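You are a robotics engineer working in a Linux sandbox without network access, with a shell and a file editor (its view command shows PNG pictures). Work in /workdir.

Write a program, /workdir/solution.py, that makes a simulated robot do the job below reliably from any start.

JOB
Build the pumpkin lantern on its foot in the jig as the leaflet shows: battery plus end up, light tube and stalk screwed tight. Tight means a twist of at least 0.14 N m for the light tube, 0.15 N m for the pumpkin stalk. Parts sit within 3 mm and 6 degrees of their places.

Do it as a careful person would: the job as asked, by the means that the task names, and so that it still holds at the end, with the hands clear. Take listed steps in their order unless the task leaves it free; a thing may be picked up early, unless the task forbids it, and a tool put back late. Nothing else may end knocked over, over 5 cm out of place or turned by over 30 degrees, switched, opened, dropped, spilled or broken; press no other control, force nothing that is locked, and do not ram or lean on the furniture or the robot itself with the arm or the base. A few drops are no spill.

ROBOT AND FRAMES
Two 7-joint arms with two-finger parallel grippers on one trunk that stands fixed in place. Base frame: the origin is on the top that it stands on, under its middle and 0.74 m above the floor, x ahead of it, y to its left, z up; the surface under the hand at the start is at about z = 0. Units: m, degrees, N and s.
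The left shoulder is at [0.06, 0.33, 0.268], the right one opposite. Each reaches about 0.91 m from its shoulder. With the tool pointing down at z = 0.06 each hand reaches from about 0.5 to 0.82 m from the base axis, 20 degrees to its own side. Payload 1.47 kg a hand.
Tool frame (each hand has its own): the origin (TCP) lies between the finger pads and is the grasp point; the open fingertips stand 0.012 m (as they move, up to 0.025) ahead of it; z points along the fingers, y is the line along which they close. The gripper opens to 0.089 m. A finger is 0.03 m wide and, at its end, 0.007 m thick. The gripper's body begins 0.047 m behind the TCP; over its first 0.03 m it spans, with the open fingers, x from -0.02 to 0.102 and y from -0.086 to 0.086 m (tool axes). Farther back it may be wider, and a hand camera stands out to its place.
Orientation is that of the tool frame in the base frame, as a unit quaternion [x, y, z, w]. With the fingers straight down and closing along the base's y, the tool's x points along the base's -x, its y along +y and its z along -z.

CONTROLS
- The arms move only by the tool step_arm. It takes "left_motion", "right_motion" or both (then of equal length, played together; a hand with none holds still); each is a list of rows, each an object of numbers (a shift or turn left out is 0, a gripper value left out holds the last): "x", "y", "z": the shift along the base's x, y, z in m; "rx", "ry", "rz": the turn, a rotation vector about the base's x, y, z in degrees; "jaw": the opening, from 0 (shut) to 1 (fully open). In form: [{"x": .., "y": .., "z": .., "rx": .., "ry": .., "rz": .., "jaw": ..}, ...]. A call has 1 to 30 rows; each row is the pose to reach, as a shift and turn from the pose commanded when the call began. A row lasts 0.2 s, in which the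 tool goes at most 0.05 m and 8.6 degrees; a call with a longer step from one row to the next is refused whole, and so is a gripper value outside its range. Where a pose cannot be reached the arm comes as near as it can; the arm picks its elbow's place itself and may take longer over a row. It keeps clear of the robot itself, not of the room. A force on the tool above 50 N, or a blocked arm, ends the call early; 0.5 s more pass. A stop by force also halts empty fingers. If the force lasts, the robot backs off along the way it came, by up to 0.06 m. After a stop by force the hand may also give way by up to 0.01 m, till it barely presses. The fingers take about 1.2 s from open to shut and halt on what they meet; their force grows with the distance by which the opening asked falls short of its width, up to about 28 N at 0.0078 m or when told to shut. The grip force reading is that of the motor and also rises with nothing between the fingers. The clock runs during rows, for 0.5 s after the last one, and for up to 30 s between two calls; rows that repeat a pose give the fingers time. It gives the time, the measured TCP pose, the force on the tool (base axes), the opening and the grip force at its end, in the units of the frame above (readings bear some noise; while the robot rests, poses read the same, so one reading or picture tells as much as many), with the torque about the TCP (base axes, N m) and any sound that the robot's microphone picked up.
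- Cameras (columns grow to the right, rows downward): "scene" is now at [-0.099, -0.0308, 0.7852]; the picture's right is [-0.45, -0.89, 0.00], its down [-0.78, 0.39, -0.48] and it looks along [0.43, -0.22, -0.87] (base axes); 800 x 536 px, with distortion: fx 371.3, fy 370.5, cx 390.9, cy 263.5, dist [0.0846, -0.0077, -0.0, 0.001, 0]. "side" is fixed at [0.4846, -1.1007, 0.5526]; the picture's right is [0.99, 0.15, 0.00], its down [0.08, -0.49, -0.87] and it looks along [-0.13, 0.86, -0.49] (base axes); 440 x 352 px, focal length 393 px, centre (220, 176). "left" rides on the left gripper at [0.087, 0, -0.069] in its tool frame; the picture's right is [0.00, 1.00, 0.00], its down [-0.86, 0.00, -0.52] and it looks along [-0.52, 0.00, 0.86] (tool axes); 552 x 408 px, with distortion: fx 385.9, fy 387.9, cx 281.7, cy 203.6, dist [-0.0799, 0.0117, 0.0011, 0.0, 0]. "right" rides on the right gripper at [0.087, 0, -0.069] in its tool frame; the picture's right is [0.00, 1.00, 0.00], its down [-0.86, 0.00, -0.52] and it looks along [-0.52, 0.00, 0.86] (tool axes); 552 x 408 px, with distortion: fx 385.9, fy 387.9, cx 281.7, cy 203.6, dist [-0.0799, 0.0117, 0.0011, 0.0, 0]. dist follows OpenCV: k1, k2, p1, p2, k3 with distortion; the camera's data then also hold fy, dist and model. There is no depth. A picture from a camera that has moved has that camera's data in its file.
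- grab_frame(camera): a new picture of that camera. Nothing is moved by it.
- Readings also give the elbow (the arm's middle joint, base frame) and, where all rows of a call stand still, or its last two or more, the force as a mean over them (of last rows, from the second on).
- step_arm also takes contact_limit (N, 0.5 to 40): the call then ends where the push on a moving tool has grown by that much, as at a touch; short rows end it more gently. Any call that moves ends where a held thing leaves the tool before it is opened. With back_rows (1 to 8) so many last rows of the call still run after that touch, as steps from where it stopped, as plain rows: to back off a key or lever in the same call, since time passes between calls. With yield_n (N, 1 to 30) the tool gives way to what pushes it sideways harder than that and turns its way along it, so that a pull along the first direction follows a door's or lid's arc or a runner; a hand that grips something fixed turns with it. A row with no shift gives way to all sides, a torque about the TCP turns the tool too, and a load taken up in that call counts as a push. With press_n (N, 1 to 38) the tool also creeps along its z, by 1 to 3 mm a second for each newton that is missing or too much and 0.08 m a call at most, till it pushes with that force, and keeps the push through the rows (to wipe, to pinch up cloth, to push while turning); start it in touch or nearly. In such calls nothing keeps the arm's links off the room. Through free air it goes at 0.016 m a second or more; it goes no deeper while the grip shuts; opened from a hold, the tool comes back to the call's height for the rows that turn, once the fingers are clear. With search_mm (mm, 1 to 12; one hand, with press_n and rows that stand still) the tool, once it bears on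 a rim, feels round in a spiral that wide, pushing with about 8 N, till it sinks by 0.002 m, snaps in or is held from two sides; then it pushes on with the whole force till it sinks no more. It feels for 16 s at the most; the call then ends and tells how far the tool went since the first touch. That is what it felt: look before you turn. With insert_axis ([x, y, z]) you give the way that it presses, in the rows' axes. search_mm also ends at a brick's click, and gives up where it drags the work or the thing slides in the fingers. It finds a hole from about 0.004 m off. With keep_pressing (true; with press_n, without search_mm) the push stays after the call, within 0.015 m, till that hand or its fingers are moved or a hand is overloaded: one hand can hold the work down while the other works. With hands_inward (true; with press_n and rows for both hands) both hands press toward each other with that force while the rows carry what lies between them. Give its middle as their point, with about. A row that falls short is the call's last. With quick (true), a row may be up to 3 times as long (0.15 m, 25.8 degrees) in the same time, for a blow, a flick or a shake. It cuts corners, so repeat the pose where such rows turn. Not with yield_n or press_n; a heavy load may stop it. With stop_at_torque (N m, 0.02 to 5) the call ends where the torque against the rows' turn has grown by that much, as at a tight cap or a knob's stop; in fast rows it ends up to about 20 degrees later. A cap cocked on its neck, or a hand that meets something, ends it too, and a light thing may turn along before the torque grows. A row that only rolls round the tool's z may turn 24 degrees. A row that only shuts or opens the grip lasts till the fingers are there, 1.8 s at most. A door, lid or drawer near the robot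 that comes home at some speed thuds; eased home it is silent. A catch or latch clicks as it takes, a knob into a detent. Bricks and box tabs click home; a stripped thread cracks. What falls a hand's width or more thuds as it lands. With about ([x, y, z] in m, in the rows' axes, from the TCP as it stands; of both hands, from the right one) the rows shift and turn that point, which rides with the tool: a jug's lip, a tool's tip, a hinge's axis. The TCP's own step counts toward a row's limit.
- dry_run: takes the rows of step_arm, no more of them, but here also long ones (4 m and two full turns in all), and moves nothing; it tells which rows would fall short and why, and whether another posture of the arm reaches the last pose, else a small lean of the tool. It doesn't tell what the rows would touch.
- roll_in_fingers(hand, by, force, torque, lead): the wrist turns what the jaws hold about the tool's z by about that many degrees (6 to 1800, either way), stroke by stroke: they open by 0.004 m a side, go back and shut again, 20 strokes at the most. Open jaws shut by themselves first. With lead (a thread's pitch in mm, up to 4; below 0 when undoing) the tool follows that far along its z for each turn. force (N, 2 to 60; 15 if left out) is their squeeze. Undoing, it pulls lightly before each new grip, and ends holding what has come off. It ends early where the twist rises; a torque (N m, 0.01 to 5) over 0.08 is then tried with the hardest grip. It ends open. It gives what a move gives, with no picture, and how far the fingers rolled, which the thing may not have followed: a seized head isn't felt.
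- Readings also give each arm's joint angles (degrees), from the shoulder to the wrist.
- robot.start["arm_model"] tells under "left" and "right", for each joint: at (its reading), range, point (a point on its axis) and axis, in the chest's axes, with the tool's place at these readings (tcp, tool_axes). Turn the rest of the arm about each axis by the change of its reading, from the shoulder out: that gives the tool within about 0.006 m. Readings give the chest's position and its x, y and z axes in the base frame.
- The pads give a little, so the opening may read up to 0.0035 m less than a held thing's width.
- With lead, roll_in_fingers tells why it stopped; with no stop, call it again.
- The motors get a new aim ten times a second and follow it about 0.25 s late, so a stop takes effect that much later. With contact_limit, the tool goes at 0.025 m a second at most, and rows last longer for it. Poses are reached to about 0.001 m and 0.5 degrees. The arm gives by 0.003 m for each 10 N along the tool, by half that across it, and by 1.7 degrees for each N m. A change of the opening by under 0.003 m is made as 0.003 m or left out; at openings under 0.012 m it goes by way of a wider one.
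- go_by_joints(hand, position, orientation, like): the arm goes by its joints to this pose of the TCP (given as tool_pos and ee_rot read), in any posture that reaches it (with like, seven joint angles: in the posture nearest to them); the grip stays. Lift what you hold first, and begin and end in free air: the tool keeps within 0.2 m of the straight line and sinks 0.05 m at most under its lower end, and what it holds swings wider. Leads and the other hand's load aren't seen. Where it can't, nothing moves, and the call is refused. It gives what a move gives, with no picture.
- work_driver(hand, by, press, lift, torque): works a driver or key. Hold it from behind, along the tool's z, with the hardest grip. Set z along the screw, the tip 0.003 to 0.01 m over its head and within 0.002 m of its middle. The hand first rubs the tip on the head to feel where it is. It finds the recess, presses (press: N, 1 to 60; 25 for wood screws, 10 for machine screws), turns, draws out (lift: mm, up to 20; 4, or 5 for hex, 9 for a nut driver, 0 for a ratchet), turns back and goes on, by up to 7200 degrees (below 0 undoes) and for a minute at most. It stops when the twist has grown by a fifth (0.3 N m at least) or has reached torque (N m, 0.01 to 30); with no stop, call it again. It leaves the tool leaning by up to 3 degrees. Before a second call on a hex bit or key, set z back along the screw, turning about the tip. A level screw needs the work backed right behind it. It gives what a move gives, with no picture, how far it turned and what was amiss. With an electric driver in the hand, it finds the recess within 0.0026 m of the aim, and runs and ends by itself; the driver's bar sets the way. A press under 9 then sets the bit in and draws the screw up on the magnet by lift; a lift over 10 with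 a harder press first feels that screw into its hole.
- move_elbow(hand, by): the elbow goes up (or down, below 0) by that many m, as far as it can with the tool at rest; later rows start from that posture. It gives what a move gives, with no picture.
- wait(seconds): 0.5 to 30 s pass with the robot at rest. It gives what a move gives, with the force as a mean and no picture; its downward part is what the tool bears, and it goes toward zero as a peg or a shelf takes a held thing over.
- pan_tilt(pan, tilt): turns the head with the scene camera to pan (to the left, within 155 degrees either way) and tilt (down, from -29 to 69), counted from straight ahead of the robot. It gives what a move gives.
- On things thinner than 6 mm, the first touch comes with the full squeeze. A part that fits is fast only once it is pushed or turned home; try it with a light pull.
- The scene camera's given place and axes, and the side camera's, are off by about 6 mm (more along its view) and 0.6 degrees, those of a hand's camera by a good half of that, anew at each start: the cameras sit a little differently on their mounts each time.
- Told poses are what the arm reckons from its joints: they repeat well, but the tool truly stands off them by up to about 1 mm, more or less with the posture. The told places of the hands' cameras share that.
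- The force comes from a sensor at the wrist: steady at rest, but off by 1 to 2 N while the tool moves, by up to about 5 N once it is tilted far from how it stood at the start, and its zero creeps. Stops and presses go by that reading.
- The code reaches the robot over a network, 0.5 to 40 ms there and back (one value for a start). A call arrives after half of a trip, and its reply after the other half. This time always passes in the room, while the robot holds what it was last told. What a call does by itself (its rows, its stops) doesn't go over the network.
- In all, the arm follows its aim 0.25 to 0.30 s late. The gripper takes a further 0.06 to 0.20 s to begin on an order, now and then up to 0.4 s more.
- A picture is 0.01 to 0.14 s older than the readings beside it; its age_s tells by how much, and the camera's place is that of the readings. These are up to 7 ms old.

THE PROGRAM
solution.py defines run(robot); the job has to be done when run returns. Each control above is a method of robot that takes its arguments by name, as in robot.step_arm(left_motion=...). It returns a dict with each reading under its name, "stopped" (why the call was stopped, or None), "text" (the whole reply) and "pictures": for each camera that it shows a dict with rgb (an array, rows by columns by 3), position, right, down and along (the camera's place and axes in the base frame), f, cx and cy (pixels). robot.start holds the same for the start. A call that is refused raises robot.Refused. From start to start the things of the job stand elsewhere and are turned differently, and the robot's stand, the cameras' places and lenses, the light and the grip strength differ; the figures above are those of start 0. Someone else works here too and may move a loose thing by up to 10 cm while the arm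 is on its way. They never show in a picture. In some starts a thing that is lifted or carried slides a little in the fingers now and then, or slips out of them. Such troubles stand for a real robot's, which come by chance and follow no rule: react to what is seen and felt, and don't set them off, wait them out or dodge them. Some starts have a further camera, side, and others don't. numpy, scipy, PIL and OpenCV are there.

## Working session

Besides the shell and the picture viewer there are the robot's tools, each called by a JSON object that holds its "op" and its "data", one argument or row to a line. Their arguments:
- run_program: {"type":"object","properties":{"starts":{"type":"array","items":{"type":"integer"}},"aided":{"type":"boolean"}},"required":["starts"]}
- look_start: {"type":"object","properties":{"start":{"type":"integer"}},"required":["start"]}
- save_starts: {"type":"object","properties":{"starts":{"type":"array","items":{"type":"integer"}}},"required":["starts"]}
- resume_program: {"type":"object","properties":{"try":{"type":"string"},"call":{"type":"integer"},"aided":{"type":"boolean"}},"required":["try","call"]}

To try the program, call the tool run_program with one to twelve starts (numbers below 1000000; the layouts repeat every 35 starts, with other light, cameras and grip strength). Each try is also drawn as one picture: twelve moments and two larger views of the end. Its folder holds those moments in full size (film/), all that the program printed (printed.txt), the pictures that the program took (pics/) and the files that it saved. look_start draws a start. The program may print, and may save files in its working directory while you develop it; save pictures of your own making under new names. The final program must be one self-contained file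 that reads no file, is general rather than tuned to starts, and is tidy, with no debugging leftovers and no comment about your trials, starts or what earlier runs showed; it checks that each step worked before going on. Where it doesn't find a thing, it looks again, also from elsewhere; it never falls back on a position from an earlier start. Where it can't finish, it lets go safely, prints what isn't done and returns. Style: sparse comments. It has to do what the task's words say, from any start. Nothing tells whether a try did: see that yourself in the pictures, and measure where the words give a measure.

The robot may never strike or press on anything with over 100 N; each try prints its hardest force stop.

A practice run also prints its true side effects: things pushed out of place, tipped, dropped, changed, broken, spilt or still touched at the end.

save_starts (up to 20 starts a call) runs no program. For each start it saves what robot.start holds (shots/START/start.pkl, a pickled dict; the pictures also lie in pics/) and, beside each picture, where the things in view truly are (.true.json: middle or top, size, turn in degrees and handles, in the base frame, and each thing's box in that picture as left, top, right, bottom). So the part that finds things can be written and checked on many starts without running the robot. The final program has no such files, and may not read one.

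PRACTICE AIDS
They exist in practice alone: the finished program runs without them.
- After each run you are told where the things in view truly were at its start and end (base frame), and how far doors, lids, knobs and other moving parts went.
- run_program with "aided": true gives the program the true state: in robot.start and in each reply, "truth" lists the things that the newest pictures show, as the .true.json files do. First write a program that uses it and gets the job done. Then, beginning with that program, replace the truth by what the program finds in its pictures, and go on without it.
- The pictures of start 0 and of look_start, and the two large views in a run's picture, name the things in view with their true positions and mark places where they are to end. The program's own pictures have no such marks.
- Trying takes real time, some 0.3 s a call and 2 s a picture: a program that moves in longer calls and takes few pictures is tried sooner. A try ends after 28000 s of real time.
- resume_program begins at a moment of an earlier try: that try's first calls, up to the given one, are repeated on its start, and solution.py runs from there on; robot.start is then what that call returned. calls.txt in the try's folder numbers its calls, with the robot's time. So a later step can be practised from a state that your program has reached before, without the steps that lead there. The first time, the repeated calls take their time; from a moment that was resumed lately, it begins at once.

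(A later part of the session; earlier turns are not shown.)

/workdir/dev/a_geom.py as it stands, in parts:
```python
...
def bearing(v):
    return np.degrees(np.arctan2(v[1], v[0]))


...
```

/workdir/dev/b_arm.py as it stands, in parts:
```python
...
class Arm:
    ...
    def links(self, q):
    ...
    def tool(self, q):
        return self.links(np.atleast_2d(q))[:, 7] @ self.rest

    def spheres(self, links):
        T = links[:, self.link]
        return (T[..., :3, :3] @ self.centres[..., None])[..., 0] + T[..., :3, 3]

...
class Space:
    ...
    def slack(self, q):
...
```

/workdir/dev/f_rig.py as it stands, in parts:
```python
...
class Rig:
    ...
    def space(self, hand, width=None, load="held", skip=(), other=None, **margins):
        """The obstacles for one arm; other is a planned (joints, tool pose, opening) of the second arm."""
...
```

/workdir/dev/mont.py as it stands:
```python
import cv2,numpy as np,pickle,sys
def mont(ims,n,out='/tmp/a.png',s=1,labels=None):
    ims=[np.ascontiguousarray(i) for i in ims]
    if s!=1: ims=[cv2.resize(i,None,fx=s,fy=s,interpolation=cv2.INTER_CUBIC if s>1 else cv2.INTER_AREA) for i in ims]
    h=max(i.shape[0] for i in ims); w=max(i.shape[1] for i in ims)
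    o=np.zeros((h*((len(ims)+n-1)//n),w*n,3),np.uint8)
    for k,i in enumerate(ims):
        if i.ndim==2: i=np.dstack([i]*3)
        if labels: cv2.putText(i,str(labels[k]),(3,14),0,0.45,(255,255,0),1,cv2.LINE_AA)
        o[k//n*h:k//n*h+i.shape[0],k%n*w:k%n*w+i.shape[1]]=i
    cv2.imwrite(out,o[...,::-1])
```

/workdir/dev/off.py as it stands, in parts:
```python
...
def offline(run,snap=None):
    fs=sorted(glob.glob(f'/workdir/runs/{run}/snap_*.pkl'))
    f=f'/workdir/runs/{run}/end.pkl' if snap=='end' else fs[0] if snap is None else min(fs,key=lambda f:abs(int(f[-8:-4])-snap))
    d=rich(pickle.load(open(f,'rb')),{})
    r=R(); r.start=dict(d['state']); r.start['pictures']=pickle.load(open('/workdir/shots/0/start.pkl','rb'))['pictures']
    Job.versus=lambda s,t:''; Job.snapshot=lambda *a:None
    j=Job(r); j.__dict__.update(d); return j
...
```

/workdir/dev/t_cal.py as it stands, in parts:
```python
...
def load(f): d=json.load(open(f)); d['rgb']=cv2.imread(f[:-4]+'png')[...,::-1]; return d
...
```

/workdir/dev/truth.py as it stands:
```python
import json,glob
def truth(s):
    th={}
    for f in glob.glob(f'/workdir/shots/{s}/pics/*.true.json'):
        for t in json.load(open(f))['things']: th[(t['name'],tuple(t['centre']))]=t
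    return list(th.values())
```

```bash
cd /workdir/dev; sed -n 301,560p h_hands.py; cat dbg_tail.py stress.py off.py
```

```text
            if not thing.grasp.final:
                sigma[3] = 0.12
                seen = max(seen, fit(kind, pics, guess, pads, sigma), key=lambda t: t.quality)
            if len(pics) > 1:
                slides = np.stack(np.meshgrid(np.linspace(-0.012, 0.012, 7), 0, np.linspace(-0.012, 0.02, 9), 0,
                                              np.radians(np.arange(-84, 85, 6)), 0), -1).reshape(-1, 6)
                poses = np.array([moved(guess, pads, d) for d in slides])
                guess = poses[np.argmax(likeness(kind, pics, poses) - 0.002 * np.linalg.norm(slides / sigma, axis=1))]
            guess = shaken(kind, pics, guess, pads, sigma * [0.5, 0.5, 0.5, 0.5, 0.5, 1], self.rng)
            other = fit(kind, pics, guess, pads, sigma)
            seen = other if other.quality > seen.quality + 0.03 else seen
        d = inv(pads) @ seen.pose @ inv(tool @ thing.pose) @ pads  # DBG
        LOG.append(("held", self.state["t"], kind, [bare(p) for p in pics], seen.pose, pads, tool @ thing.pose, sigma))  # DBG
        log("held", kind.name, holder, [p.hand[0] for p in pics], f"q{seen.quality:.2f} s{seen.shown:.2f}", d[:3, 3] * 1000, np.degrees(rotvec(d[:3, :3])), self.versus(seen))  # DBG
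        return seen

    def side_view(self, hand):
        """The other hand's picture of what this hand holds, if it can get one."""
        centre = apply(self.tool(hand), self.held[hand].centre())
        across, leaflet = bearing(self.tool(hand)[:3, 1]), bearing(self.leaflet[:3, 3] - centre)
        pic = self.view(OTHER[hand], centre, [
            (d, across + a, s, abs(wrap(a, 180)) / 25 + abs(s - 65) / 20 + 8 * d + 2 * (abs(wrap(across + a - leaflet)) < 45))
            for d in (0.24, 0.3, 0.37) for a in range(0, 360, 20) for s in (45, 60, 75)])
        self.make_room(hand, centre)
        return [pic] if pic else []

    def examine(self, hand):
        """Measures how the part lies in the hand, in doubt with both cameras."""
        thing = self.held[hand]
        seen, pics = None, []
        if thing.kind is not TUBE and not thing.misses:
            pics = [self.picture(hand)]
            seen = self.measure(pics, hand)
            slide, swing = gap(self.tool(hand) @ thing.pose, seen.pose)
        if seen is None or seen.quality < 0.65 or slide > 0.008 or swing > 8:
            pics = self.side_view(hand)
            seen = self.measure([self.picture(hand)] + pics, hand)
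        if seen.quality < 0.4:
            raise Trouble(f"the {thing.kind.name} is not seen in the {hand} hand")
        thing.pose = inv(self.tool(hand)) @ seen.pose

    def plan_handover(self, giver):
        """The giver's pose and joints, the taker's grasp, and its pose and joints in free air."""
        taker, thing = OTHER[giver], self.held[giver]
        across = np.sign(self.arms[taker].shoulder[1]) * 90
        foot = self.foot[giver][:3, 3]
        spots = np.array([(x, y, z) for x in (0.2, 0.28, 0.36, 0.44) for y in np.arange(-0.24, 0.25, 0.08) for z in (0.14, 0.2)])
        spot_costs = 6 * spots[:, 2] + 25 * np.maximum(0.22 - np.linalg.norm((spots - foot)[:, :2], axis=1), 0) + 2 * abs(spots[:, 1])
        gives, takes, costs, grasps = [], [], [], []
        for grasp in partners(thing):
            second = thing.pose @ grasp.pose
            lateral = unit(EZ - second[:3, 2])
            down = -EX if second[2, 2] < -0.9 else EZ
            local = frame(apply(thing.pose, thing.kind.centre), axes(lateral, down))
            for azimuth, lean, pitch in np.stack(np.meshgrid([-40, -20, 0, 20, 40], [0, 30, 55], [-25, 0, 25]), -1).reshape(-1, 3):
                R = turn(EZ, azimuth) @ turn(EY, -lean) @ turn(EX, pitch) @ axes(heading(across), -EZ)
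                for spot, cost in zip(spots, spot_costs):
                    gives.append(frame(spot, R) @ inv(local))
                    takes.append(backed(gives[-1] @ second, 0.09))
                    costs.append(cost + (abs(azimuth) + lean + abs(pitch)) / 80)
                    grasps.append(grasp)
        if not gives:
            return None
        order = np.argsort(costs + self.rng.uniform(0, 2, len(costs)))
        mine = self.space(giver, other=self.folded(taker))
        theirs = self.space(taker, 0.05, None, ("held",), self.folded(giver))
        gives, takes, costs = np.array(gives), np.array(takes), np.array(costs)
        for chunk in np.split(order, range(150, len(order), 150))[:8]:
            chunk = chunk[(mine.hand_slack(gives[chunk]) >= 0) & (theirs.hand_slack(takes[chunk]) >= 0)]
            best = [{i: (cost, q) for cost, i, q in self.ranked(hand, tools[chunk], space)[::-1]} if len(chunk) else {}
                    for hand, tools, space in ((giver, gives, mine), (taker, takes, theirs))]
            for i in sorted(set(best[0]) & set(best[1]), key=lambda i: costs[chunk[i]] + best[0][i][0] + best[1][i][0])[:6]:
                k, grasp = chunk[i], grasps[chunk[i]]
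                tools = np.array([backed(takes[k], -d) for d in np.linspace(0, 0.09, 4)])
                q, good = self.arms[taker].solve(tools, np.tile(best[1][i][1], (4, 1)))
                near = self.space(taker, grasp.width + 0.014, None, ("held",), (best[0][i][1], gives[k], self.width(giver)), margin=0.002)
                if good.all() and np.abs(q[0] - q[-1]).max() < 0.6 and near.slack(q).min() >= 0:
                    return gives[k], best[0][i][1], grasp, takes[k], q[0]
        return None

    def hand_over(self, giver):
        """Passes the part to the other hand, which takes it with a final grasp; False if there is no way."""
        taker, thing = OTHER[giver], self.held[giver]
        plan = self.plan_handover(giver)
        if plan is None:
            return False
        if not self.travel(giver, *plan[:2]):
            self.make_room(giver, plan[0][:3, 3])
            if not self.travel(giver, *plan[:2]):
                return False
        grasp, wait, q = plan[2:]
        self.jaw(taker, grasp.width + 0.014)
        if not self.travel(taker, wait, q, self.space(taker, margin=0.012)):
            return False
        for _ in range(2):
            seen = self.measure([self.picture(taker), self.picture(giver)], giver)
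            if seen.quality < 0.4:
                raise Trouble(f"the {thing.kind.name} is not seen in the {giver} hand")
            slid = gap(self.tool(giver) @ thing.pose, seen.pose)
            if slid[0] > 0.012 or slid[1] > 10:
                thing.pose = inv(self.tool(giver)) @ seen.pose
                raise Trouble(f"the {thing.kind.name} has slid in the {giver} hand")
            goal = self.nearest_grasp(seen, grasp, wait)
            if self.line(taker, backed(goal, 0.025))["stopped"]:
                raise Trouble("the hands met")
            if seen.quality > 0.7:
                break
        self.close_in(taker, goal, 5)
        self.grip(taker, grasp.width)
        log("forces", self.force(giver), self.force(taker))  # DBG
        self.jaw(giver, thing.grasp.width + 0.012)
        self.held[giver] = None
        self.hold(taker, thing, seen.pose, grasp, goal)
        self.line(giver, backed(self.tool(giver), 0.06))
        return True

    def awkwardness(self, spots, room):
        """How hard it would be to grip a part at these spots, which leave so much room round it."""
        reach = np.min([np.linalg.norm((spots - arm.shoulder)[:, :2], axis=1) for arm in self.arms.values()], axis=0)
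        return (40 * np.maximum(0.07 - room, 0) + 30 * np.maximum(0.33 - reach, 0) + 10 * np.maximum(reach - 0.5, 0)
                + 20 * np.maximum(0.22 - spots[:, 0], 0) + self.rng.uniform(0, 0.3, len(spots)))

    def free_spots(self, hand):
        """Spots for the part in this hand, the best first, and their costs."""
        spots = apply(self.leaflet, [(x, y, 0) for x in np.arange(-0.42, 0.43, 0.03) for y in np.arange(-0.54, -0.13, 0.03)])
        room = self.space(hand).tree.query(spots + 0.02 * EZ)[0] - self.held[hand].kind.radius
        foot, shoulder, tool = (np.linalg.norm((spots - p)[:, :2], axis=1)
                                for p in (self.foot[hand][:3, 3], self.arms[hand].shoulder, self.tool(hand)[:3, 3]))
        costs = self.awkwardness(spots, room) + 20 * np.maximum(0.2 - foot, 0) + 10 * np.maximum(shoulder - 0.55, 0) + 2 * tool
        best = []
        for i in np.argsort(costs):
            if room[i] > 0.015 and len(best) < 14 and all(np.linalg.norm(spots[i] - spots[k]) > 0.05 for k in best):
                best.append(i)
        return spots[best], costs[best]

    def put_down(self, hand):
        """Sets the part down on a free spot, in the best way of resting that this grasp allows."""
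        thing = self.held[hand]
        spots, costs = self.free_spots(hand)
        self.make_room(hand, spots[0])
        near = self.space(hand, self.width(hand) + 0.012, None, margin=0.01, floor=0.0005)
        for rest in restings(thing):
            poses = [flat(*spot[:2], yaw) @ rest for spot in spots for yaw in range(0, 360, 45)]
            for _, i, q in self.ranked(hand, np.array(poses) @ inv(thing.pose), near, np.repeat(costs, 8))[:8]:
                out = self.way_out(hand, poses[i] @ inv(thing.pose), q, near, self.space(hand), [EZ])
                if out and self.travel(hand, *out):
                    self.attempt(self.examine, hand)
                    goal = poses[i] @ inv(thing.pose)
                    self.line(hand, shifted(goal, (out[0][2, 3] - goal[2, 3]) * EZ))
                    self.line(hand, shifted(goal, -0.006 * EZ), 0.005, contact_limit=2.5)
                    self.let_go(hand)
                    self.withdraw(hand, (thing,))
                    return True
        return False

    def pushes(self, thing, near):
        """Tool poses with the shut fingertips just behind a part, the shift that pushes it clear, and a cost for each."""
        points, centre = apply(thing.pose, thing.kind.points), thing.centre()
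        least = min(near.tree.query(points)[0].min(), 0.004) - 0.0025
        tips = box_corners(near.boxes[:2]).reshape(-1, 3)
        leans = [(0, 0)] + [(lean, azimuth) for lean in (25, 45) for azimuth in range(0, 360, 45)]
        for way in map(heading, range(0, 360, 20)):
            clear = [near.tree.query(points + s * way)[0].min() >= least for s in np.arange(0.01, 0.071, 0.01)]
            length = 0.01 * (clear + [False]).index(False)
            if length > 0.025:
                spot = (centre + length * way)[None]
                cost = self.awkwardness(spot, near.tree.query(spot)[0] - thing.kind.radius)[0]
                for lean, azimuth in leans:
                    for side in (1, -1):
                        R = turn(heading(azimuth), lean) @ axes(-EZ, side * np.cross(EZ, way))
                        low = tips @ R[2]
                        middle = R @ (finger_reach(0) * EZ + tips[low < low.min() + 0.004].mean(0) * [1, 1, 0])
                        T = frame([*(centre - middle)[:2], 0.002 - low.min()], R)
                        tools = np.array([shifted(T, -d * way) for d in np.arange(0, 0.1, 0.005)])
                        free = np.flatnonzero(near.near_hand(tools, points, np.zeros(len(points))) < 0.006)
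                        if len(free) and free[-1] < len(tools) - 1:
                            yield tools[free[-1] + 1], (length + 0.007) * way, cost + lean / 60

    def nudge(self, thing):
        """Pushes a part that cannot be gripped toward open room."""
        options = []
        for hand in HANDS:
            idle = self.asides(OTHER[hand], thing.centre())[0]
            near = self.space(hand, 0, None, (thing,), idle, margin=0.003, floor=0.001)
            pushes = list(self.pushes(thing, near))
            spaces = near, self.space(hand, 0, None, other=idle, margin=0.002, floor=0.001), self.space(hand, 0, None, other=idle)
            if pushes:
                options += [(cost, hand, *pushes[i][:2], q, spaces)
                            for cost, i, q in self.ranked(hand, [p[0] for p in pushes], near, [p[2] for p in pushes])]
        for _, hand, T, shift, q, (near, close, wide) in sorted(options, key=lambda o: o[0])[:60]:
            joints, good = self.arms[hand].solve(np.array([shifted(T, s * shift) for s in np.linspace(0, 1, 6)]), np.tile(q, (6, 1)))
            out = good.all() and near.slack(joints).min() >= 0 and self.way_out(hand, T, q, close, wide, [-T[:3, 2]] + UPWARD)
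            if out:
                self.make_room(hand, thing.centre())
                self.jaw(hand, 0)
                if self.travel(hand, *out):
                    log("nudge", hand, thing.centre(), shift, angle(T[:3, 2], -EZ))  # DBG
                    self.line(hand, blend(T, out[0], 0.03 / max(gap(T, out[0])[0], 0.03)))
                    self.close_in(hand, T, 4)
                    self.line(hand, shifted(T, shift), 0.0025, contact_limit=4)
                    thing.pose = shifted(thing.pose, self.tool(hand)[:3, 3] - T[:3, 3] - 0.007 * unit(shift))
                    self.line(hand, shifted(self.tool(hand), -0.008 * unit(shift)))
                    self.withdraw(hand, (thing,))
                    return

    def let_go(self, hand, spare=0.012):
        thing, self.held[hand] = self.held[hand], None
        thing.pose = self.tool(hand) @ thing.pose
        self.things.append(thing)
        self.jaw(hand, thing.grasp.width + spare)
        return thing

    def loose(self, kind):
        return [t for t in self.things if t.kind is kind and not t.placed]

    def neighbours(self, thing):
        """The loose parts round this one, the nearest first."""
        tree = cKDTree(apply(thing.pose, thing.kind.points))
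        rooms = {t: tree.query(apply(t.pose, t.kind.points))[0].min() for t in self.things if t is not thing and not t.placed}
        return [t for t in sorted(rooms, key=rooms.get) if rooms[t] < 0.04]

    def cover(self, thing):
        """A loose part that lies on this one, or None."""
        mine = apply(thing.pose, thing.kind.points)
        for other in self.neighbours(thing):
            theirs = apply(other.pose, other.kind.points)
            distance, i = cKDTree(mine[:, :2]).query(theirs[:, :2])
            over = distance < 0.002
            if over.sum() > 12 and (theirs[over, 2] - mine[i[over], 2]).mean() > 0.005:
                return other
        return None

    def choose(self, kind):
        """The part to pick up next and a plan for it: one of this kind, or else one that is in its way."""
        foot = self.foot["left"][:3, 3]
        wanted = sorted(self.loose(kind), key=lambda t: np.linalg.norm(t.centre() - foot) + 0.3 * t.misses - 0.5 * t.quality)
        free = [t for t in wanted if not self.cover(t)]
        for thing in free + [u for t in wanted if t.misses for u in self.neighbours(t) if not self.cover(u)] + wanted:
            plan = self.plan_pick(thing, HANDS)
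            if plan:
                return thing, plan
        return min(wanted, key=lambda t: t.misses), None

    def fetch(self, kind):
        """Gets a part of this kind into a hand with a final grasp, and gives that hand."""
        for _ in range(5):
            hand = next((h for h in HANDS if self.held[h]), None)
            if hand is None:
                if not self.survey(lambda: bool(self.loose(kind))):
                    raise Trouble(f"no loose {kind.name} was found")
                hand = self.pick(*self.choose(kind))
            if self.held[hand].kind is kind:
                if serves(self.held[hand]):
                    return hand
                if self.hand_over(hand):
                    return OTHER[hand]
            if not self.put_down(hand):
                break
        raise Trouble(f"the {kind.name} could not be taken in a way that serves")
import pickle, traceback, time, copy
OBJ = {('k', k.name): k for k in KINDS}; OBJ.update({('g', k.name, i): g for k in KINDS for i, g in enumerate(GRASPS[k])}); IDS = {id(v): k for k, v in OBJ.items()}
def plain(o):
    if id(o) in IDS: return ('OBJ', IDS[id(o)])
    if isinstance(o, (Thing, Picture)): return (type(o).__name__, id(o), {k: plain(v) for k, v in o.__dict__.items() if k != 'cache'})
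    if isinstance(o, dict): return {k: plain(v) for k, v in o.items()}
    if isinstance(o, list): return [plain(v) for v in o]
    if isinstance(o, tuple): return ('tuple', [plain(v) for v in o])
    return o
def snapshot(job, step, why, quiet=False):
    if not quiet: log('TROUBLE', step.__name__, why, '|', ' < '.join(f'{f.name}:{f.lineno}' for f in traceback.extract_tb(why.__traceback__)[:0:-1]) if why else '')
    d = {k: v for k, v in job.__dict__.items() if k not in ('robot', 'cells', 'arms', 'state', 'drops', 'follow')}
    d['state'] = {k: v for k, v in job.state.items() if k != 'pictures'}
    d['LOG'] = [] if quiet else list(LOG)[-6:]
    pickle.dump(plain(d), open(f'step_{NOW[0]:04.0f}.pkl' if quiet else f'snap_{NOW[0]:04.0f}.pkl' if why else 'end.pkl', 'wb'))
Job.snapshot = snapshot
def run(robot):
    t0 = time.time(); job = Job(robot); job.build()
    log('cpu', time.process_time(), 'wall', t0 % 1e4, time.time() - t0, 'MB', resource.getrusage(0).ru_maxrss // 1024); snapshot(job, run, None)

def versus(job, seen):
    V = seen.kind.shape.vertices; c = apply(seen.pose, (V.min(0) + V.max(0)) / 2)
    ts = [t for t in getattr(job, 'truth', None) or [] if seen.kind.name in t['name']]
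    if not ts: return ''
    t = min(ts, key=lambda t: np.linalg.norm(c - t['centre']))
    return f"| err {(c - t['centre']) * 1000} tilt {angle(seen.pose[:3, 2], EZ):.0f}/{t['tilt']}"
Job.versus = versus

PRESS = ['']
def trace(job, name, arguments, reply):
    press = ''.join(l for l in reply['text'].split('\n') if 'hardest press' in l)
    if name != 'wait':
        print(f"{NOW[0]:.1f}", name, arguments.get('hand', ''), *[np.degrees(job.joints(h)).round().astype(int).tolist() for h in HANDS], np.round(arguments.get('like', [])).astype(int).tolist(), file=open('moves.txt', 'a'))
    if press != PRESS[0]: PRESS[0] = press; log('PRESS', name, press)
Job.trace = trace
def rich(o, seen):
    if isinstance(o, tuple):
        if o[0] == 'OBJ': return OBJ.get(o[1])
        if o[0] == 'tuple': return tuple(rich(v, seen) for v in o[1])
        if o[1] not in seen:
            c = {'Thing': Thing, 'Picture': Picture}[o[0]]; x = seen[o[1]] = c.__new__(c); x.__dict__.update(rich(o[2], seen))
            if c is Picture: x.cache = {}
        return seen[o[1]]
    if isinstance(o, dict): return {k: rich(v, seen) for k, v in o.items()}
    if isinstance(o, list): return [rich(v, seen) for v in o]
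    return o
def resumed(robot, snap):
    d = rich(pickle.load(open('/workdir/runs/' + snap, 'rb')), {}); d.pop('LOG'); st = d.pop('state'); st.update(robot.start)
    st['pictures'] = {h: robot.grab_frame(camera=h)['pictures'][h] for h in HANDS}
    class W:
        start = st
        def __getattr__(s, k): return getattr(robot, k)
    job = Job(W()); job.__dict__.update(d); return job
def finish(job):
    job.ready = True; job.build(); snapshot(job, run, None)
class Stress(Job):
    drops = None
    def hover(self, hand):
        kind = self.held[hand].kind
        if self.drops is None:
            self.drops = {k: 2 for k in KINDS}; self.luck = np.random.default_rng(int(abs(self.foot['left'][0, 3]) * 1e7) % 99991)
        if self.drops[kind] <= 0 or kind is LOBE and self.luck.random() < 0.5:
            return Job.hover(self, hand)
        self.drops[kind] -= 1
        self.make_room(hand, self.foot[hand][:3, 3])
        q0 = self.joints(hand); follow = self.follow
        def cut(h, path, goal):
            if h != hand: return follow(h, path, goal)
            del self.follow
            s = self.luck.uniform(0.05, 1.0) * len(path); k = min(int(s), len(path) - 1)
            a = q0 if k == 0 else path[k - 1]; q = a + (s - k) * (path[k] - a)
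            T = self.arms[hand].tool(q)[0]; v = unit((self.arms[hand].tool(q + 0.02 * (path[k] - a))[0] - T)[:3, 3] * [1, 1, 0]) * self.luck.uniform(0, 0.025)
            follow(h, path[:k] + [q], T)
            ok = self.space(hand).hand_slack([shifted(T, n * v) for n in (1, 2, 3)]).min() > 0
            w = self.held[hand].grasp.width
            log('DROP', kind.name, T[:3, 3], v * ok)
            self.robot.step_arm(**{hand + '_motion': [dict(x=float(v[0] * n * ok), y=float(v[1] * n * ok), jaw=min(1, (w + 0.012) / OPEN)) for n in (1, 2, 3)]})
            self.jaw(hand, 0)
            return True
        self.follow = cut
        try: return Job.hover(self, hand)
        finally: self.__dict__.pop('follow', None)
def run(robot):
    t0 = time.time(); job = Stress(robot); job.build()
    log('cpu', time.process_time(), 'wall', t0 % 1e4, time.time() - t0, 'MB', resource.getrusage(0).ru_maxrss // 1024); snapshot(job, run, None)
import sys; sys.path.insert(0,'/workdir/dev')
import os; os.chdir('/tmp')
import pickle,glob,re
from i_job import *
import a_geom
from mont import mont
OBJ={('k',k.name):k for k in KINDS}; OBJ.update({('g',k.name,i):g for k in KINDS for i,g in enumerate(GRASPS[k])})
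def rich(o,seen):
    if isinstance(o,tuple):
        if o[0]=='OBJ': return OBJ.get(o[1])
        if o[0]=='tuple': return tuple(rich(v,seen) for v in o[1])
        if o[1] not in seen:
            c={'Thing':Thing,'Picture':Picture}[o[0]]; x=seen[o[1]]=c.__new__(c); x.__dict__.update(rich(o[2],seen))
            if c is Picture: x.cache={}
        return seen[o[1]]
    if isinstance(o,dict): return {k:rich(v,seen) for k,v in o.items()}
    if isinstance(o,list): return [rich(v,seen) for v in o]
    return o
class R: Refused=KeyError
def offline(run,snap=None):
    fs=sorted(glob.glob(f'/workdir/runs/{run}/snap_*.pkl'))
    f=f'/workdir/runs/{run}/end.pkl' if snap=='end' else fs[0] if snap is None else min(fs,key=lambda f:abs(int(f[-8:-4])-snap))
    d=rich(pickle.load(open(f,'rb')),{})
    r=R(); r.start=dict(d['state']); r.start['pictures']=pickle.load(open('/workdir/shots/0/start.pkl','rb'))['pictures']
    Job.versus=lambda s,t:''; Job.snapshot=lambda *a:None
    j=Job(r); j.__dict__.update(d); return j
def draw(kind,pic,T,size=330):
    pts,n=kind.outline(pic,T); px=pic.project(apply(T,pts)) if len(pts) else pic.size[None]/2
    w=int(min(np.ptp(px,axis=0).max()/2+22,260)); c=(px.min(0)/2+px.max(0)/2).astype(int)-w; s=size/(2*w)
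    im=(255*(pic.rgb/255.)**0.7).astype(np.uint8); cv2.drawContours(im,cv2.findContours(pic.hidden,cv2.RETR_LIST,cv2.CHAIN_APPROX_NONE)[0],-1,(160,0,160))
    im=cv2.warpAffine(im,np.array([[s,0,(0.5-c[0])*s-.5],[0,s,(0.5-c[1])*s-.5]]),(size,size),flags=cv2.INTER_CUBIC)
    for q in (px-c+.5)*s-.5: cv2.circle(im,tuple(np.round(q).astype(int)),0,(0,255,255))
    return im
def fits(j,n=4):
    ims=[];lab=[]
    for tag,t,kind,pics,T,*_ in j.LOG[-n:]:
        for p in pics: ims.append(draw(kind,p,T)); lab.append(f'{tag} {t:.0f} {p.hand}')
    mont(ims,4,labels=lab)
if __name__=='__main__':
    j=offline(sys.argv[1],int(sys.argv[2]) if len(sys.argv)>2 else None); fits(j,int(sys.argv[3]) if len(sys.argv)>3 else 4)
    for t in j.things: print(t.kind.name,t.centre(),f'q{t.quality:.2f} s{t.shown:.2f}',t.placed,t.misses)
```

```bash
cd /workdir; ls runs | tail -30; grep -h "posture" runs/0[23]*/log.txt | cut -c1-200 | head -40; awk '$1>195 && $1<222' runs/037_start21/moves.txt
```

```text
029_start0
030_start6
031_start6
032_start11
032_start12
032_start16
032_start20
032_start3
032_start4
032_start7
032_start8
033_start12
033_start13
033_start14
033_start26
033_start33
033_start34
033_start7
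033_start9
034_start13
035_start13
036_start34
037_start15
037_start17
037_start18
037_start19
037_start21
037_start22
037_start23
037_start33
[728] posture [ -58.  -58.   14.  114. -147.  -80.  -19.] [ -16.  -79.   13.  137.    7.   75. -167.]
[733] posture [ 43. -58.  25. 139. -80.  73. -68.] [  4. -79.  32. 142. -48.  38. -85.]
[735] posture [ 54. -66.  26. 150. -39.  87. -78.] [  16.  -90.   37.  153.   -7.   70. -110.]
[744] posture [ 93. -68.  17. 148. -40. 133.  89.] [   8. -112.   28.  156.  -10.   89.   19.]
[69] posture [ 151.  -33.    6.  110.  151.  -78. -174.] [ 73. -80.  19. 133.  31.  84. -57.]
[71] posture [  87.  -23.   14.  107.  124.  -10. -132.] [105. -24.   3. 118.  76. -17. -87.]
[757] posture [138. -40.  -7. 101. 153. -78. -54.] [ 97. -67.   0. 130.   1.  72.  97.]
[760] posture [171. -45.   7. 117. 111. -22. -51.] [143. -54.  16. 131.  72.   1.   1.]
[74] posture [ 70. -37.  30.  96. 163. -87. 135.] [ 74. -68.  21. 123.  -9.  88. -55.]
[78] posture [ 99. -39.   4. 102. 165. -14. -48.] [ 87. -45.  16. 121.  86.  -2.  41.]
[82] posture [ 45. -55. -12. 125. 120.  65. -44.] [ 83. -64. -17. 122. 108.  37. -58.]
[794] posture [  33.   11.   10.   87.   12.   81. -101.] [   0.  -50.    0.  145.    0.   85. -101.]
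[211] posture [ -10.  -30.   16.   98. -144.  -88.   35.] [  30.  -56.    1.  125.   17.   81. -124.]
[213] posture [ -41.  -44.   22.  109. -101.  -25.   13.] [ -5. -40.   8. 122. -72.  -2. -32.]
[216] posture [-19. -51.  12. 129. -53.  29. -43.] [   0.  -50.    0.  145.    0.   85. -100.]
[572] posture [-28.  -9.  -1. 148.  -0.  41.  16.] [-50. -22.   0. 128.   0.  74.  16.]
[41] posture [126. -45.   7. 109. -37.  98.  89.] [ 65. -59.  21. 112.   1.  84.  54.]
[118] posture [-139.  -28.   -4.   98. -132.  -66.  154.] [-94. -59. -14. 132.   3.  42.  10.]
[411] posture [-114.  -53.  -15.   84.   13.   75.   47.] [-79. -59.  -7.  83. -26.  79.  71.]
[1368] posture [ 64. -46.  23. 130.  12.  34.  89.] [ 38. -57.  35. 128.  45.  44.  67.]
[1476] posture [ 17. -54.  24.  58. -19. 104.  98.] [ -8. -59.   5.  58.  12. 103.  81.]
[1558] posture [  3. -52.  20.  72. -52.  74. 113.] [-45. -59.   0.  74.  14.  62.  81.]
[1672] posture [ 40. -46.   5. 109. -23.  95.  97.] [-18. -57.  20. 110.  12.  91.  61.]
195.1 step_arm  [20, -22, 0, 128, 0, 74, -100] [-1, -2, 9, 137, -4, 44, 67] []
197.0 go_by_joints right [20, -22, 0, 128, 0, 74, -100] [0, 2, 10, 137, -1, 42, 6] [10, 2, 0, 137, 0, 42, 6]
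198.2 step_arm  [20, -22, 0, 128, 0, 74, -100] [1, 9, 9, 138, -3, 34, 8] []
200.8 step_arm  [20, -22, 0, 128, 0, 74, -100] [0, 10, 9, 138, -3, 32, 8] []
202.5 step_arm  [20, -22, 0, 128, 0, 74, -100] [1, 14, 8, 139, -4, 27, 8] []
204.4 step_arm  [20, -22, 0, 128, 0, 74, -100] [1, 14, 8, 139, -4, 27, 8] []
206.2 step_arm  [20, -22, 0, 128, 0, 74, -100] [0, 2, 9, 137, 0, 41, 6] []
211.0 go_by_joints left [-10, -30, 16, 98, -144, -88, 35] [0, 2, 9, 137, 0, 41, 6] [30, -56, 1, 125, 17, 81, -124]
213.0 go_by_joints left [-41, -44, 22, 109, -101, -25, 13] [0, 2, 9, 137, 0, 41, 6] [-5, -40, 8, 122, -72, -2, -32]
214.8 go_by_joints left [-20, -50, 12, 127, -54, 28, -42] [0, 2, 9, 137, 0, 41, 6] [-21, -47, 11, 127, -51, 30, -43]
215.8 go_by_joints left [-19, -51, 12, 129, -53, 29, -43] [0, 2, 9, 137, 0, 41, 6] [0, -50, 0, 145, 0, 85, -100]
218.4 step_arm  [-12, -52, 16, 109, -41, 53, -58] [0, 2, 9, 137, 0, 41, 6] []
221.2 go_by_joints right [-12, -52, 16, 109, -41, 53, -58] [-1, 27, 0, 101, 0, 51, -1] [-1, 27, 0, 101, 0, 51, -1]
```

```bash
cd /workdir; grep -c "" runs/037_start21/calls.txt; grep -n "go_by_joints" runs/037_start21/calls.txt | awk -F: '{print $0}' | cut -c1-330 | awk '$2>190 || 1' | sed -n 45,70p; python3 - <<'E'
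import pickle
d=pickle.load(open('/workdir/shots/0/start.pkl','rb'))
print(d['arm_model']['left']['range'], d['arm_model']['right']['range'])
E
```

```text
490
134:134 215.8 s go_by_joints
136:136 221.2 s go_by_joints
137:137 224.3 s go_by_joints
138:138 225.9 s go_by_joints
139:139 227.6 s go_by_joints
142:142 231.4 s go_by_joints
149:149 243.6 s go_by_joints
153:153 248.2 s go_by_joints
161:161 258.5 s go_by_joints
168:168 271.2 s go_by_joints
172:172 276.1 s go_by_joints
180:180 286.9 s go_by_joints
187:187 299.1 s go_by_joints
191:191 304.4 s go_by_joints
199:199 316.5 s go_by_joints
200:200 318.3 s go_by_joints
201:201 319.9 s go_by_joints
202:202 321.0 s go_by_joints
204:204 323.8 s go_by_joints
214:214 335.0 s go_by_joints
215:215 337.2 s go_by_joints
216:216 339.2 s go_by_joints
219:219 344.6 s go_by_joints
222:222 348.5 s go_by_joints
223:223 349.5 s go_by_joints
226:226 352.0 s go_by_joints
[[-175.0, 175.0], [-116.0, 118.0], [-175.0, 175.0], [-3.0, 181.0], [-175.0, 175.0], [-95.0, 178.0], [-175.0, 175.0]] [[-175.0, 175.0], [-116.0, 118.0], [-175.0, 175.0], [-3.0, 181.0], [-175.0, 175.0], [-95.0, 178.0], [-175.0, 175.0]]
```

```bash
cd /workdir; python3 - <<'E'
import glob,re,numpy as np
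rows=[]
for f in glob.glob('runs/0[23]*/moves.txt'):
    prev=None
    for l in open(f):
        a=[eval(x) for x in re.findall(r'\[[^\]]*\]',l)]
        if 'go_by_joints' in l and len(a)==3 and a[2] and prev:
            h=0 if ' left ' in l else 1
            rows.append((f[5:17],float(l.split()[0]),h,np.array(prev[h]),np.array(a[h]),np.array(a[2])))
        prev=a
print(len(rows))
d=np.array([abs(r[4]-r[5]).max() for r in rows]); q2=np.array([r[5][1] for r in rows])
for lo in range(-60,-30,2):
    m=(q2>=lo)&(q2<lo+2)
    if m.sum(): print(lo,m.sum(),np.median(d[m]),(d[m]>12).sum(),(d[m]>25).sum(),d[m].max())
m=q2>=-30; print(m.sum(),np.median(d[m]),(d[m]>12).sum(),(d[m]>25).sum(),d[m].max())
for r,dd in zip(rows,d):
    if dd>18: print(r[0],r[1],r[2],r[3],r[4],r[5])
E
```

```text
3878
-60 33 1.0 7 6 144
-58 14 2.0 3 2 58
-56 27 1.0 1 1 169
-54 33 1.0 1 1 52
-52 23 1.0 0 0 2
-50 165 1.0 2 2 61
-48 30 3.0 0 0 6
-46 50 1.5 1 1 89
-44 56 1.0 0 0 5
-42 68 1.0 0 0 5
-40 60 1.0 1 1 45
-38 153 1.0 0 0 5
-36 66 1.0 0 0 3
-34 71 1.0 0 0 4
-32 67 1.0 0 0 4
2952 1.0 16 1 33
037_start33/ 40.6 1 [ 61 -22   1 126  -8  71  55] [126 -45   7 109 -37  98  89] [ 65 -59  21 112   1  84  54]
037_start33/ 117.6 1 [-117  -38   -2  135   -1   83   57] [-139  -28   -4   98 -132  -66  154] [-94 -59 -14 132   3  42  10]
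037_start33/ 124.3 1 [-90 -44 -23 104 -34 -17  66] [-71 -39 -43 106  89  57 -23] [-42 -59 -43 108  60  31 -16]
037_start33/ 410.8 1 [-110  -38    0  135    0   83  108] [-114  -53  -15   84   13   75   47] [-79 -59  -7  83 -26  79  71]
037_start33/ 1368.3 1 [ 56 -17   0 132  10  65  92] [ 64 -46  23 130  12  34  89] [ 38 -57  35 128  45  44  67]
037_start33/ 1476.4 1 [ 23 -38   3  95  12  84  86] [ 17 -54  24  58 -19 104  98] [ -8 -59   5  58  12 103  81]
037_start33/ 1557.5 1 [-106  -33  -25   73    4   43   68] [  3 -52  20  72 -52  74 113] [-45 -59   0  74  14  62  81]
037_start33/ 1672.1 1 [ 56 -17   0 132  10  65  92] [ 40 -46   5 109 -23  95  97] [-18 -57  20 110  12  91  61]
037_start33/ 1922.4 1 [-108  -38   -1  135   -1   83   93] [-81 -47 -31  88  10 124  47] [-56 -59 -28  88  -2 122  68]
037_start19/ 793.7 0 [  33   11   10   87   12   81 -101] [  33   11   10   87   12   81 -101] [   0  -50    0  145    0   85 -101]
032_start11/ 757.4 1 [ 51 -17   2 132  -5  75 153] [138 -40  -7 101 153 -78 -54] [ 97 -67   0 130   1  72  97]
032_start11/ 760.4 1 [138 -47   5 115 114 -38 -28] [171 -45   7 117 111 -22 -51] [143 -54  16 131  72   1   1]
033_start7/m 4.6 1 [  31    5    6  104    0   72 -143] [  44    1   22  117    3   67 -149] [  66    1    0  117    4   67 -149]
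037_start21/ 211.0 0 [  20  -22    0  128    0   74 -100] [ -10  -30   16   98 -144  -88   35] [  30  -56    1  125   17   81 -124]
037_start21/ 213.0 0 [ -10  -30   16   98 -144  -88   35] [ -41  -44   22  109 -101  -25   13] [ -5 -40   8 122 -72  -2 -32]
037_start21/ 215.8 0 [-20 -50  12 127 -54  28 -42] [-19 -51  12 129 -53  29 -43] [   0  -50    0  145    0   85 -100]
037_start23/ 572.3 0 [-28  -9  -1 148   0  41  16] [-28  -9  -1 148   0  41  16] [-50 -22   0 128   0  74  16]
032_start7/m 4.7 1 [  31    5    6  104    0   72 -143] [  44    1   22  117    3   67 -149] [  66    1    0  117    4   67 -149]
032_start7/m 73.6 0 [ 37 -34  10 116  -5  66 -27] [ 70 -37  30  96 163 -87 135] [ 74 -68  21 123  -9  88 -55]
032_start7/m 78.0 0 [ 70 -37  30  96 163 -87 135] [ 99 -39   4 102 165 -14 -48] [ 87 -45  16 121  86  -2  41]
032_start7/m 81.7 0 [ 95 -43   6 113 124  13 -44] [ 45 -55 -12 125 120  65 -44] [ 83 -64 -17 122 108  37 -58]
032_start7/m 91.2 0 [102 -53   3 144  10  83 -54] [ 56 -63 -11 113 -18 107 -97] [ 84 -68 -10 111 -31 118 -77]
032_start3/m 62.5 1 [-16   5  -6  98  -7  72  58] [ 15   1  22 129  -4  48  70] [ 37   1   0 129  -4  49  69]
```

```bash
cd /workdir/dev; cut -c1-220 ../runs/037_start21/log.txt | awk -F'[][]' '$2>195 && $2<225'; cat world.py; cat > /tmp/t.py <<'E'
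from off import *
import world
j=offline('037_start21',216)
print(j.leaflet[:3,3], bearing(j.leaflet[:3,0]), j.walls)
sp=j.space('left')
for q in ([20,-22,0,128,0,74,-100],[30,-56,1,125,17,81,-124],[-10,-30,16,98,-144,-88,35],[-41,-44,22,109,-101,-25,13],[-20,-50,12,127,-54,28,-42],[-19,-51,12,129,-53,29,-43],[0,-50,0,145,0,85,-100]):
    q=np.radians(q); a=j.arms['left']; c=a.spheres(a.links(q[None]))[0]
    n,o=j.walls[1]
    print(np.degrees(q),sp.slack(q),a.tool(q)[0][:3,3],'elbow',c[10],'wall',((c@n-a.radii).min()-o), (a.tool(q)[0][:3,3]@n-o))
E
python3 /tmp/t.py 2>&1 || PYTHONPATH=$PYTHONPATH:/workdir/dev python3 /tmp/t.py
```

```text
[199] pick battery right q0.69 d2.8 a0.4 tilt0 w0.0505 False [ 0.46 -0.26  0.01] [3.56 4.63] | err [-0.06 -1.13 -1.8 ] tilt 90/90
[204] grip right 0.0504 27.6
[211] posture [ -10.  -30.   16.   98. -144.  -88.   35.] [  30.  -56.    1.  125.   17.   81. -124.]
[213] posture [ -41.  -44.   22.  109. -101.  -25.   13.] [ -5. -40.   8. 122. -72.  -2. -32.]
[216] stopped go_by_joints stopped (left hand): the force on the tool passed its limit at 54 N (the readings are from after the stop); the commanded pose is now the measured one
[216] posture [-19. -51.  12. 129. -53.  29. -43.] [   0.  -50.    0.  145.    0.   85. -100.]
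[216] TROUBLE add the left arm stopped on its way: stopped (left hand): the force on the tool passed its limit at 54 N (the readings are from after the stop); the commanded pose is now the measured one | follow:1147 < tr
[218] === add battery 10
import sys; sys.path.insert(0,'/workdir/dev')
from off import *
from truth import truth
import time
NAME={'battery':BATTERY,'pumpkin lobe':LOBE,'light tube':TUBE,'pumpkin crown':CROWN,'pumpkin leaf':LEAF,'pumpkin stalk':STALK}
if not os.path.exists('/workdir/dev/wood.npy'):
    j=offline('020_start5',788); W=apply(inv(j.foot['left']),j.solids['wood']); np.save('/workdir/dev/wood.npy',W[np.linalg.norm(W,axis=1)<0.36])
WOOD=np.load('/workdir/dev/wood.npy')
def mid(t):
    V=t.kind.shape.vertices; return apply(t.pose,(V.min(0)+V.max(0))/2)
class Sim(Job):
    """Planning only: moves are made by setting the state."""
    def put(self,hand,q):
        T=self.arms[hand].tool(q)[0]; self.state[hand+'_joint angles']=np.degrees(q); self.state[hand+'_tool_pos']=T[:3,3]; self.state[hand+'_ee_rot']=Rotation.from_matrix(T[:3,:3]).as_quat()
    def follow(self,hand,path,goal): self.put(hand,path[-1]); return True
    def snapshot(self,*a): pass
def world(s):
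    r=R(); r.start=pickle.load(open(f'/workdir/shots/{s}/start.pkl','rb')); j=Sim(r)
    for t in truth(s):
        c,yaw,tilt=np.array(t['centre']),t['yaw'],t['tilt']
        if 'leaflet' in t['name']: j.set_leaflet((c[0],c[1],yaw))
        elif 'foot' in t['name']:
            foot=flat(c[0],c[1],yaw); j.foot={h:foot for h in HANDS}; j.solids['wood']=apply(foot,WOOD)
            j.solids["foot"] = apply(foot, np.vstack([lathe([(20, r) for r in range(5, 66, 6)], 60).reshape(-1, 3), lathe([(10, 63), (32, 11)], 60).reshape(-1, 3)]))
        else:
            k=NAME[t['name']]
            Rm=turn(EZ,yaw)@turn(EY,min(tilt,180-tilt)) if k is LOBE else turn(EZ,yaw-90)@turn(EY,90) if tilt==90 else turn(EZ,yaw)
            u=Thing(k,frame(R=Rm),0.9); u.pose=shifted(u.pose,c-mid(u)); u.shown=1; j.things.append(u)
    j.floor=0.075; j.set_leaflet((*j.leaflet[:2,3],bearing(j.leaflet[:3,0])))
    for h in HANDS: j.make_room(h,foot[:3,3])
    return j
def seat(j,t):
    foot=j.foot['left']@flat(0,0,0,SITS[t.kind])
    t.pose=foot if t.kind is not LOBE else foot@flat(0,0,60*len(j.placed(LOBE)))@frame(SLOT_RADIUS*EX); t.placed=True
def top(j,c,span=0.25,size=450,extra=()):
    im=np.full((size,size,3),255,np.uint8)
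    def dots(P,col):
        for p in P: cv2.circle(im,(int(size/2-(p[1]-c[1])/span*size/2),int(size/2-(p[0]-c[0])/span*size/2)),0,col)
    for n,P in j.solids.items(): dots(P[P[:,2]<0.3],(150,150,150))
    for h in HANDS: cv2.circle(im,(int(size/2-(j.arms[h].shoulder[1]-c[1])/span*size/2),int(size/2-(j.arms[h].shoulder[0]-c[0])/span*size/2)),int(0.066/span*size/2),(0,0,0))
    for t in j.things: dots(apply(t.pose,t.kind.points),{LOBE:(255,120,0),TUBE:(0,0,255)}.get(t.kind,(0,160,0)))
    for P in extra: dots(P,(255,0,255))
    return im
import inspect as _i, textwrap as _t, b_arm as _b
_src=_t.dedent(_i.getsource(Space.slack)).replace('return np.min(slack, axis=0)','return np.array(slack).T').replace('def slack','def why')
exec(_src,_b.__dict__); Space.why=_b.why
Traceback (most recent call last):
  File "/tmp/t.py", line 1, in <module>
    from off import *
ModuleNotFoundError: No module named 'off'
[0.52 0.07 0.  ] -46.0 [(array([1., 0., 0.]), -0.3), (array([-0.71, -0.71, -0.  ]), np.float64(-0.5021492498321397)), (array([-0.71, -0.71, -0.  ]), np.float64(-0.5024740658079857))]
[  20.  -22.    0.  128.    0.   74. -100.] [0.] [0.4  0.21 0.29] elbow [0.   0.35 0.56] wall 0.01725176429848646 0.07191481623679019
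[  30.  -56.    1.  125.   17.   81. -124.] [0.01] [0.25 0.13 0.5 ] elbow [-0.13  0.44  0.48] wall 0.12334877019721047 0.22944356950308864
[ -10.  -30.   16.   98. -144.  -88.   35.] [0.01] [0.25 0.13 0.51] elbow [-0.04  0.3   0.55] wall 0.0913672459577976 0.228564425677231
[ -41.  -44.   22.  109. -101.  -25.   13.] [-0.01] [0.47 0.2  0.71] elbow [-0.05  0.2   0.51] wall 0.0931999052477051 0.029146202897098017
[-20. -50.  12. 127. -54.  28. -42.] [-0.1] [0.44 0.39 0.68] elbow [-0.12  0.25  0.5 ] wall 0.07601039525201442 -0.0822207844233327
[-19. -51.  12. 129. -53.  29. -43.] [-0.1] [0.44 0.38 0.66] elbow [-0.12  0.26  0.49] wall 0.07760279673112186 -0.08040090448855919
[   0.  -50.    0.  145.    0.   85. -100.] [0.] [0.29 0.33 0.3 ] elbow [-0.13  0.33  0.5 ] wall 0.013414392548474152 0.061434221810220235
```

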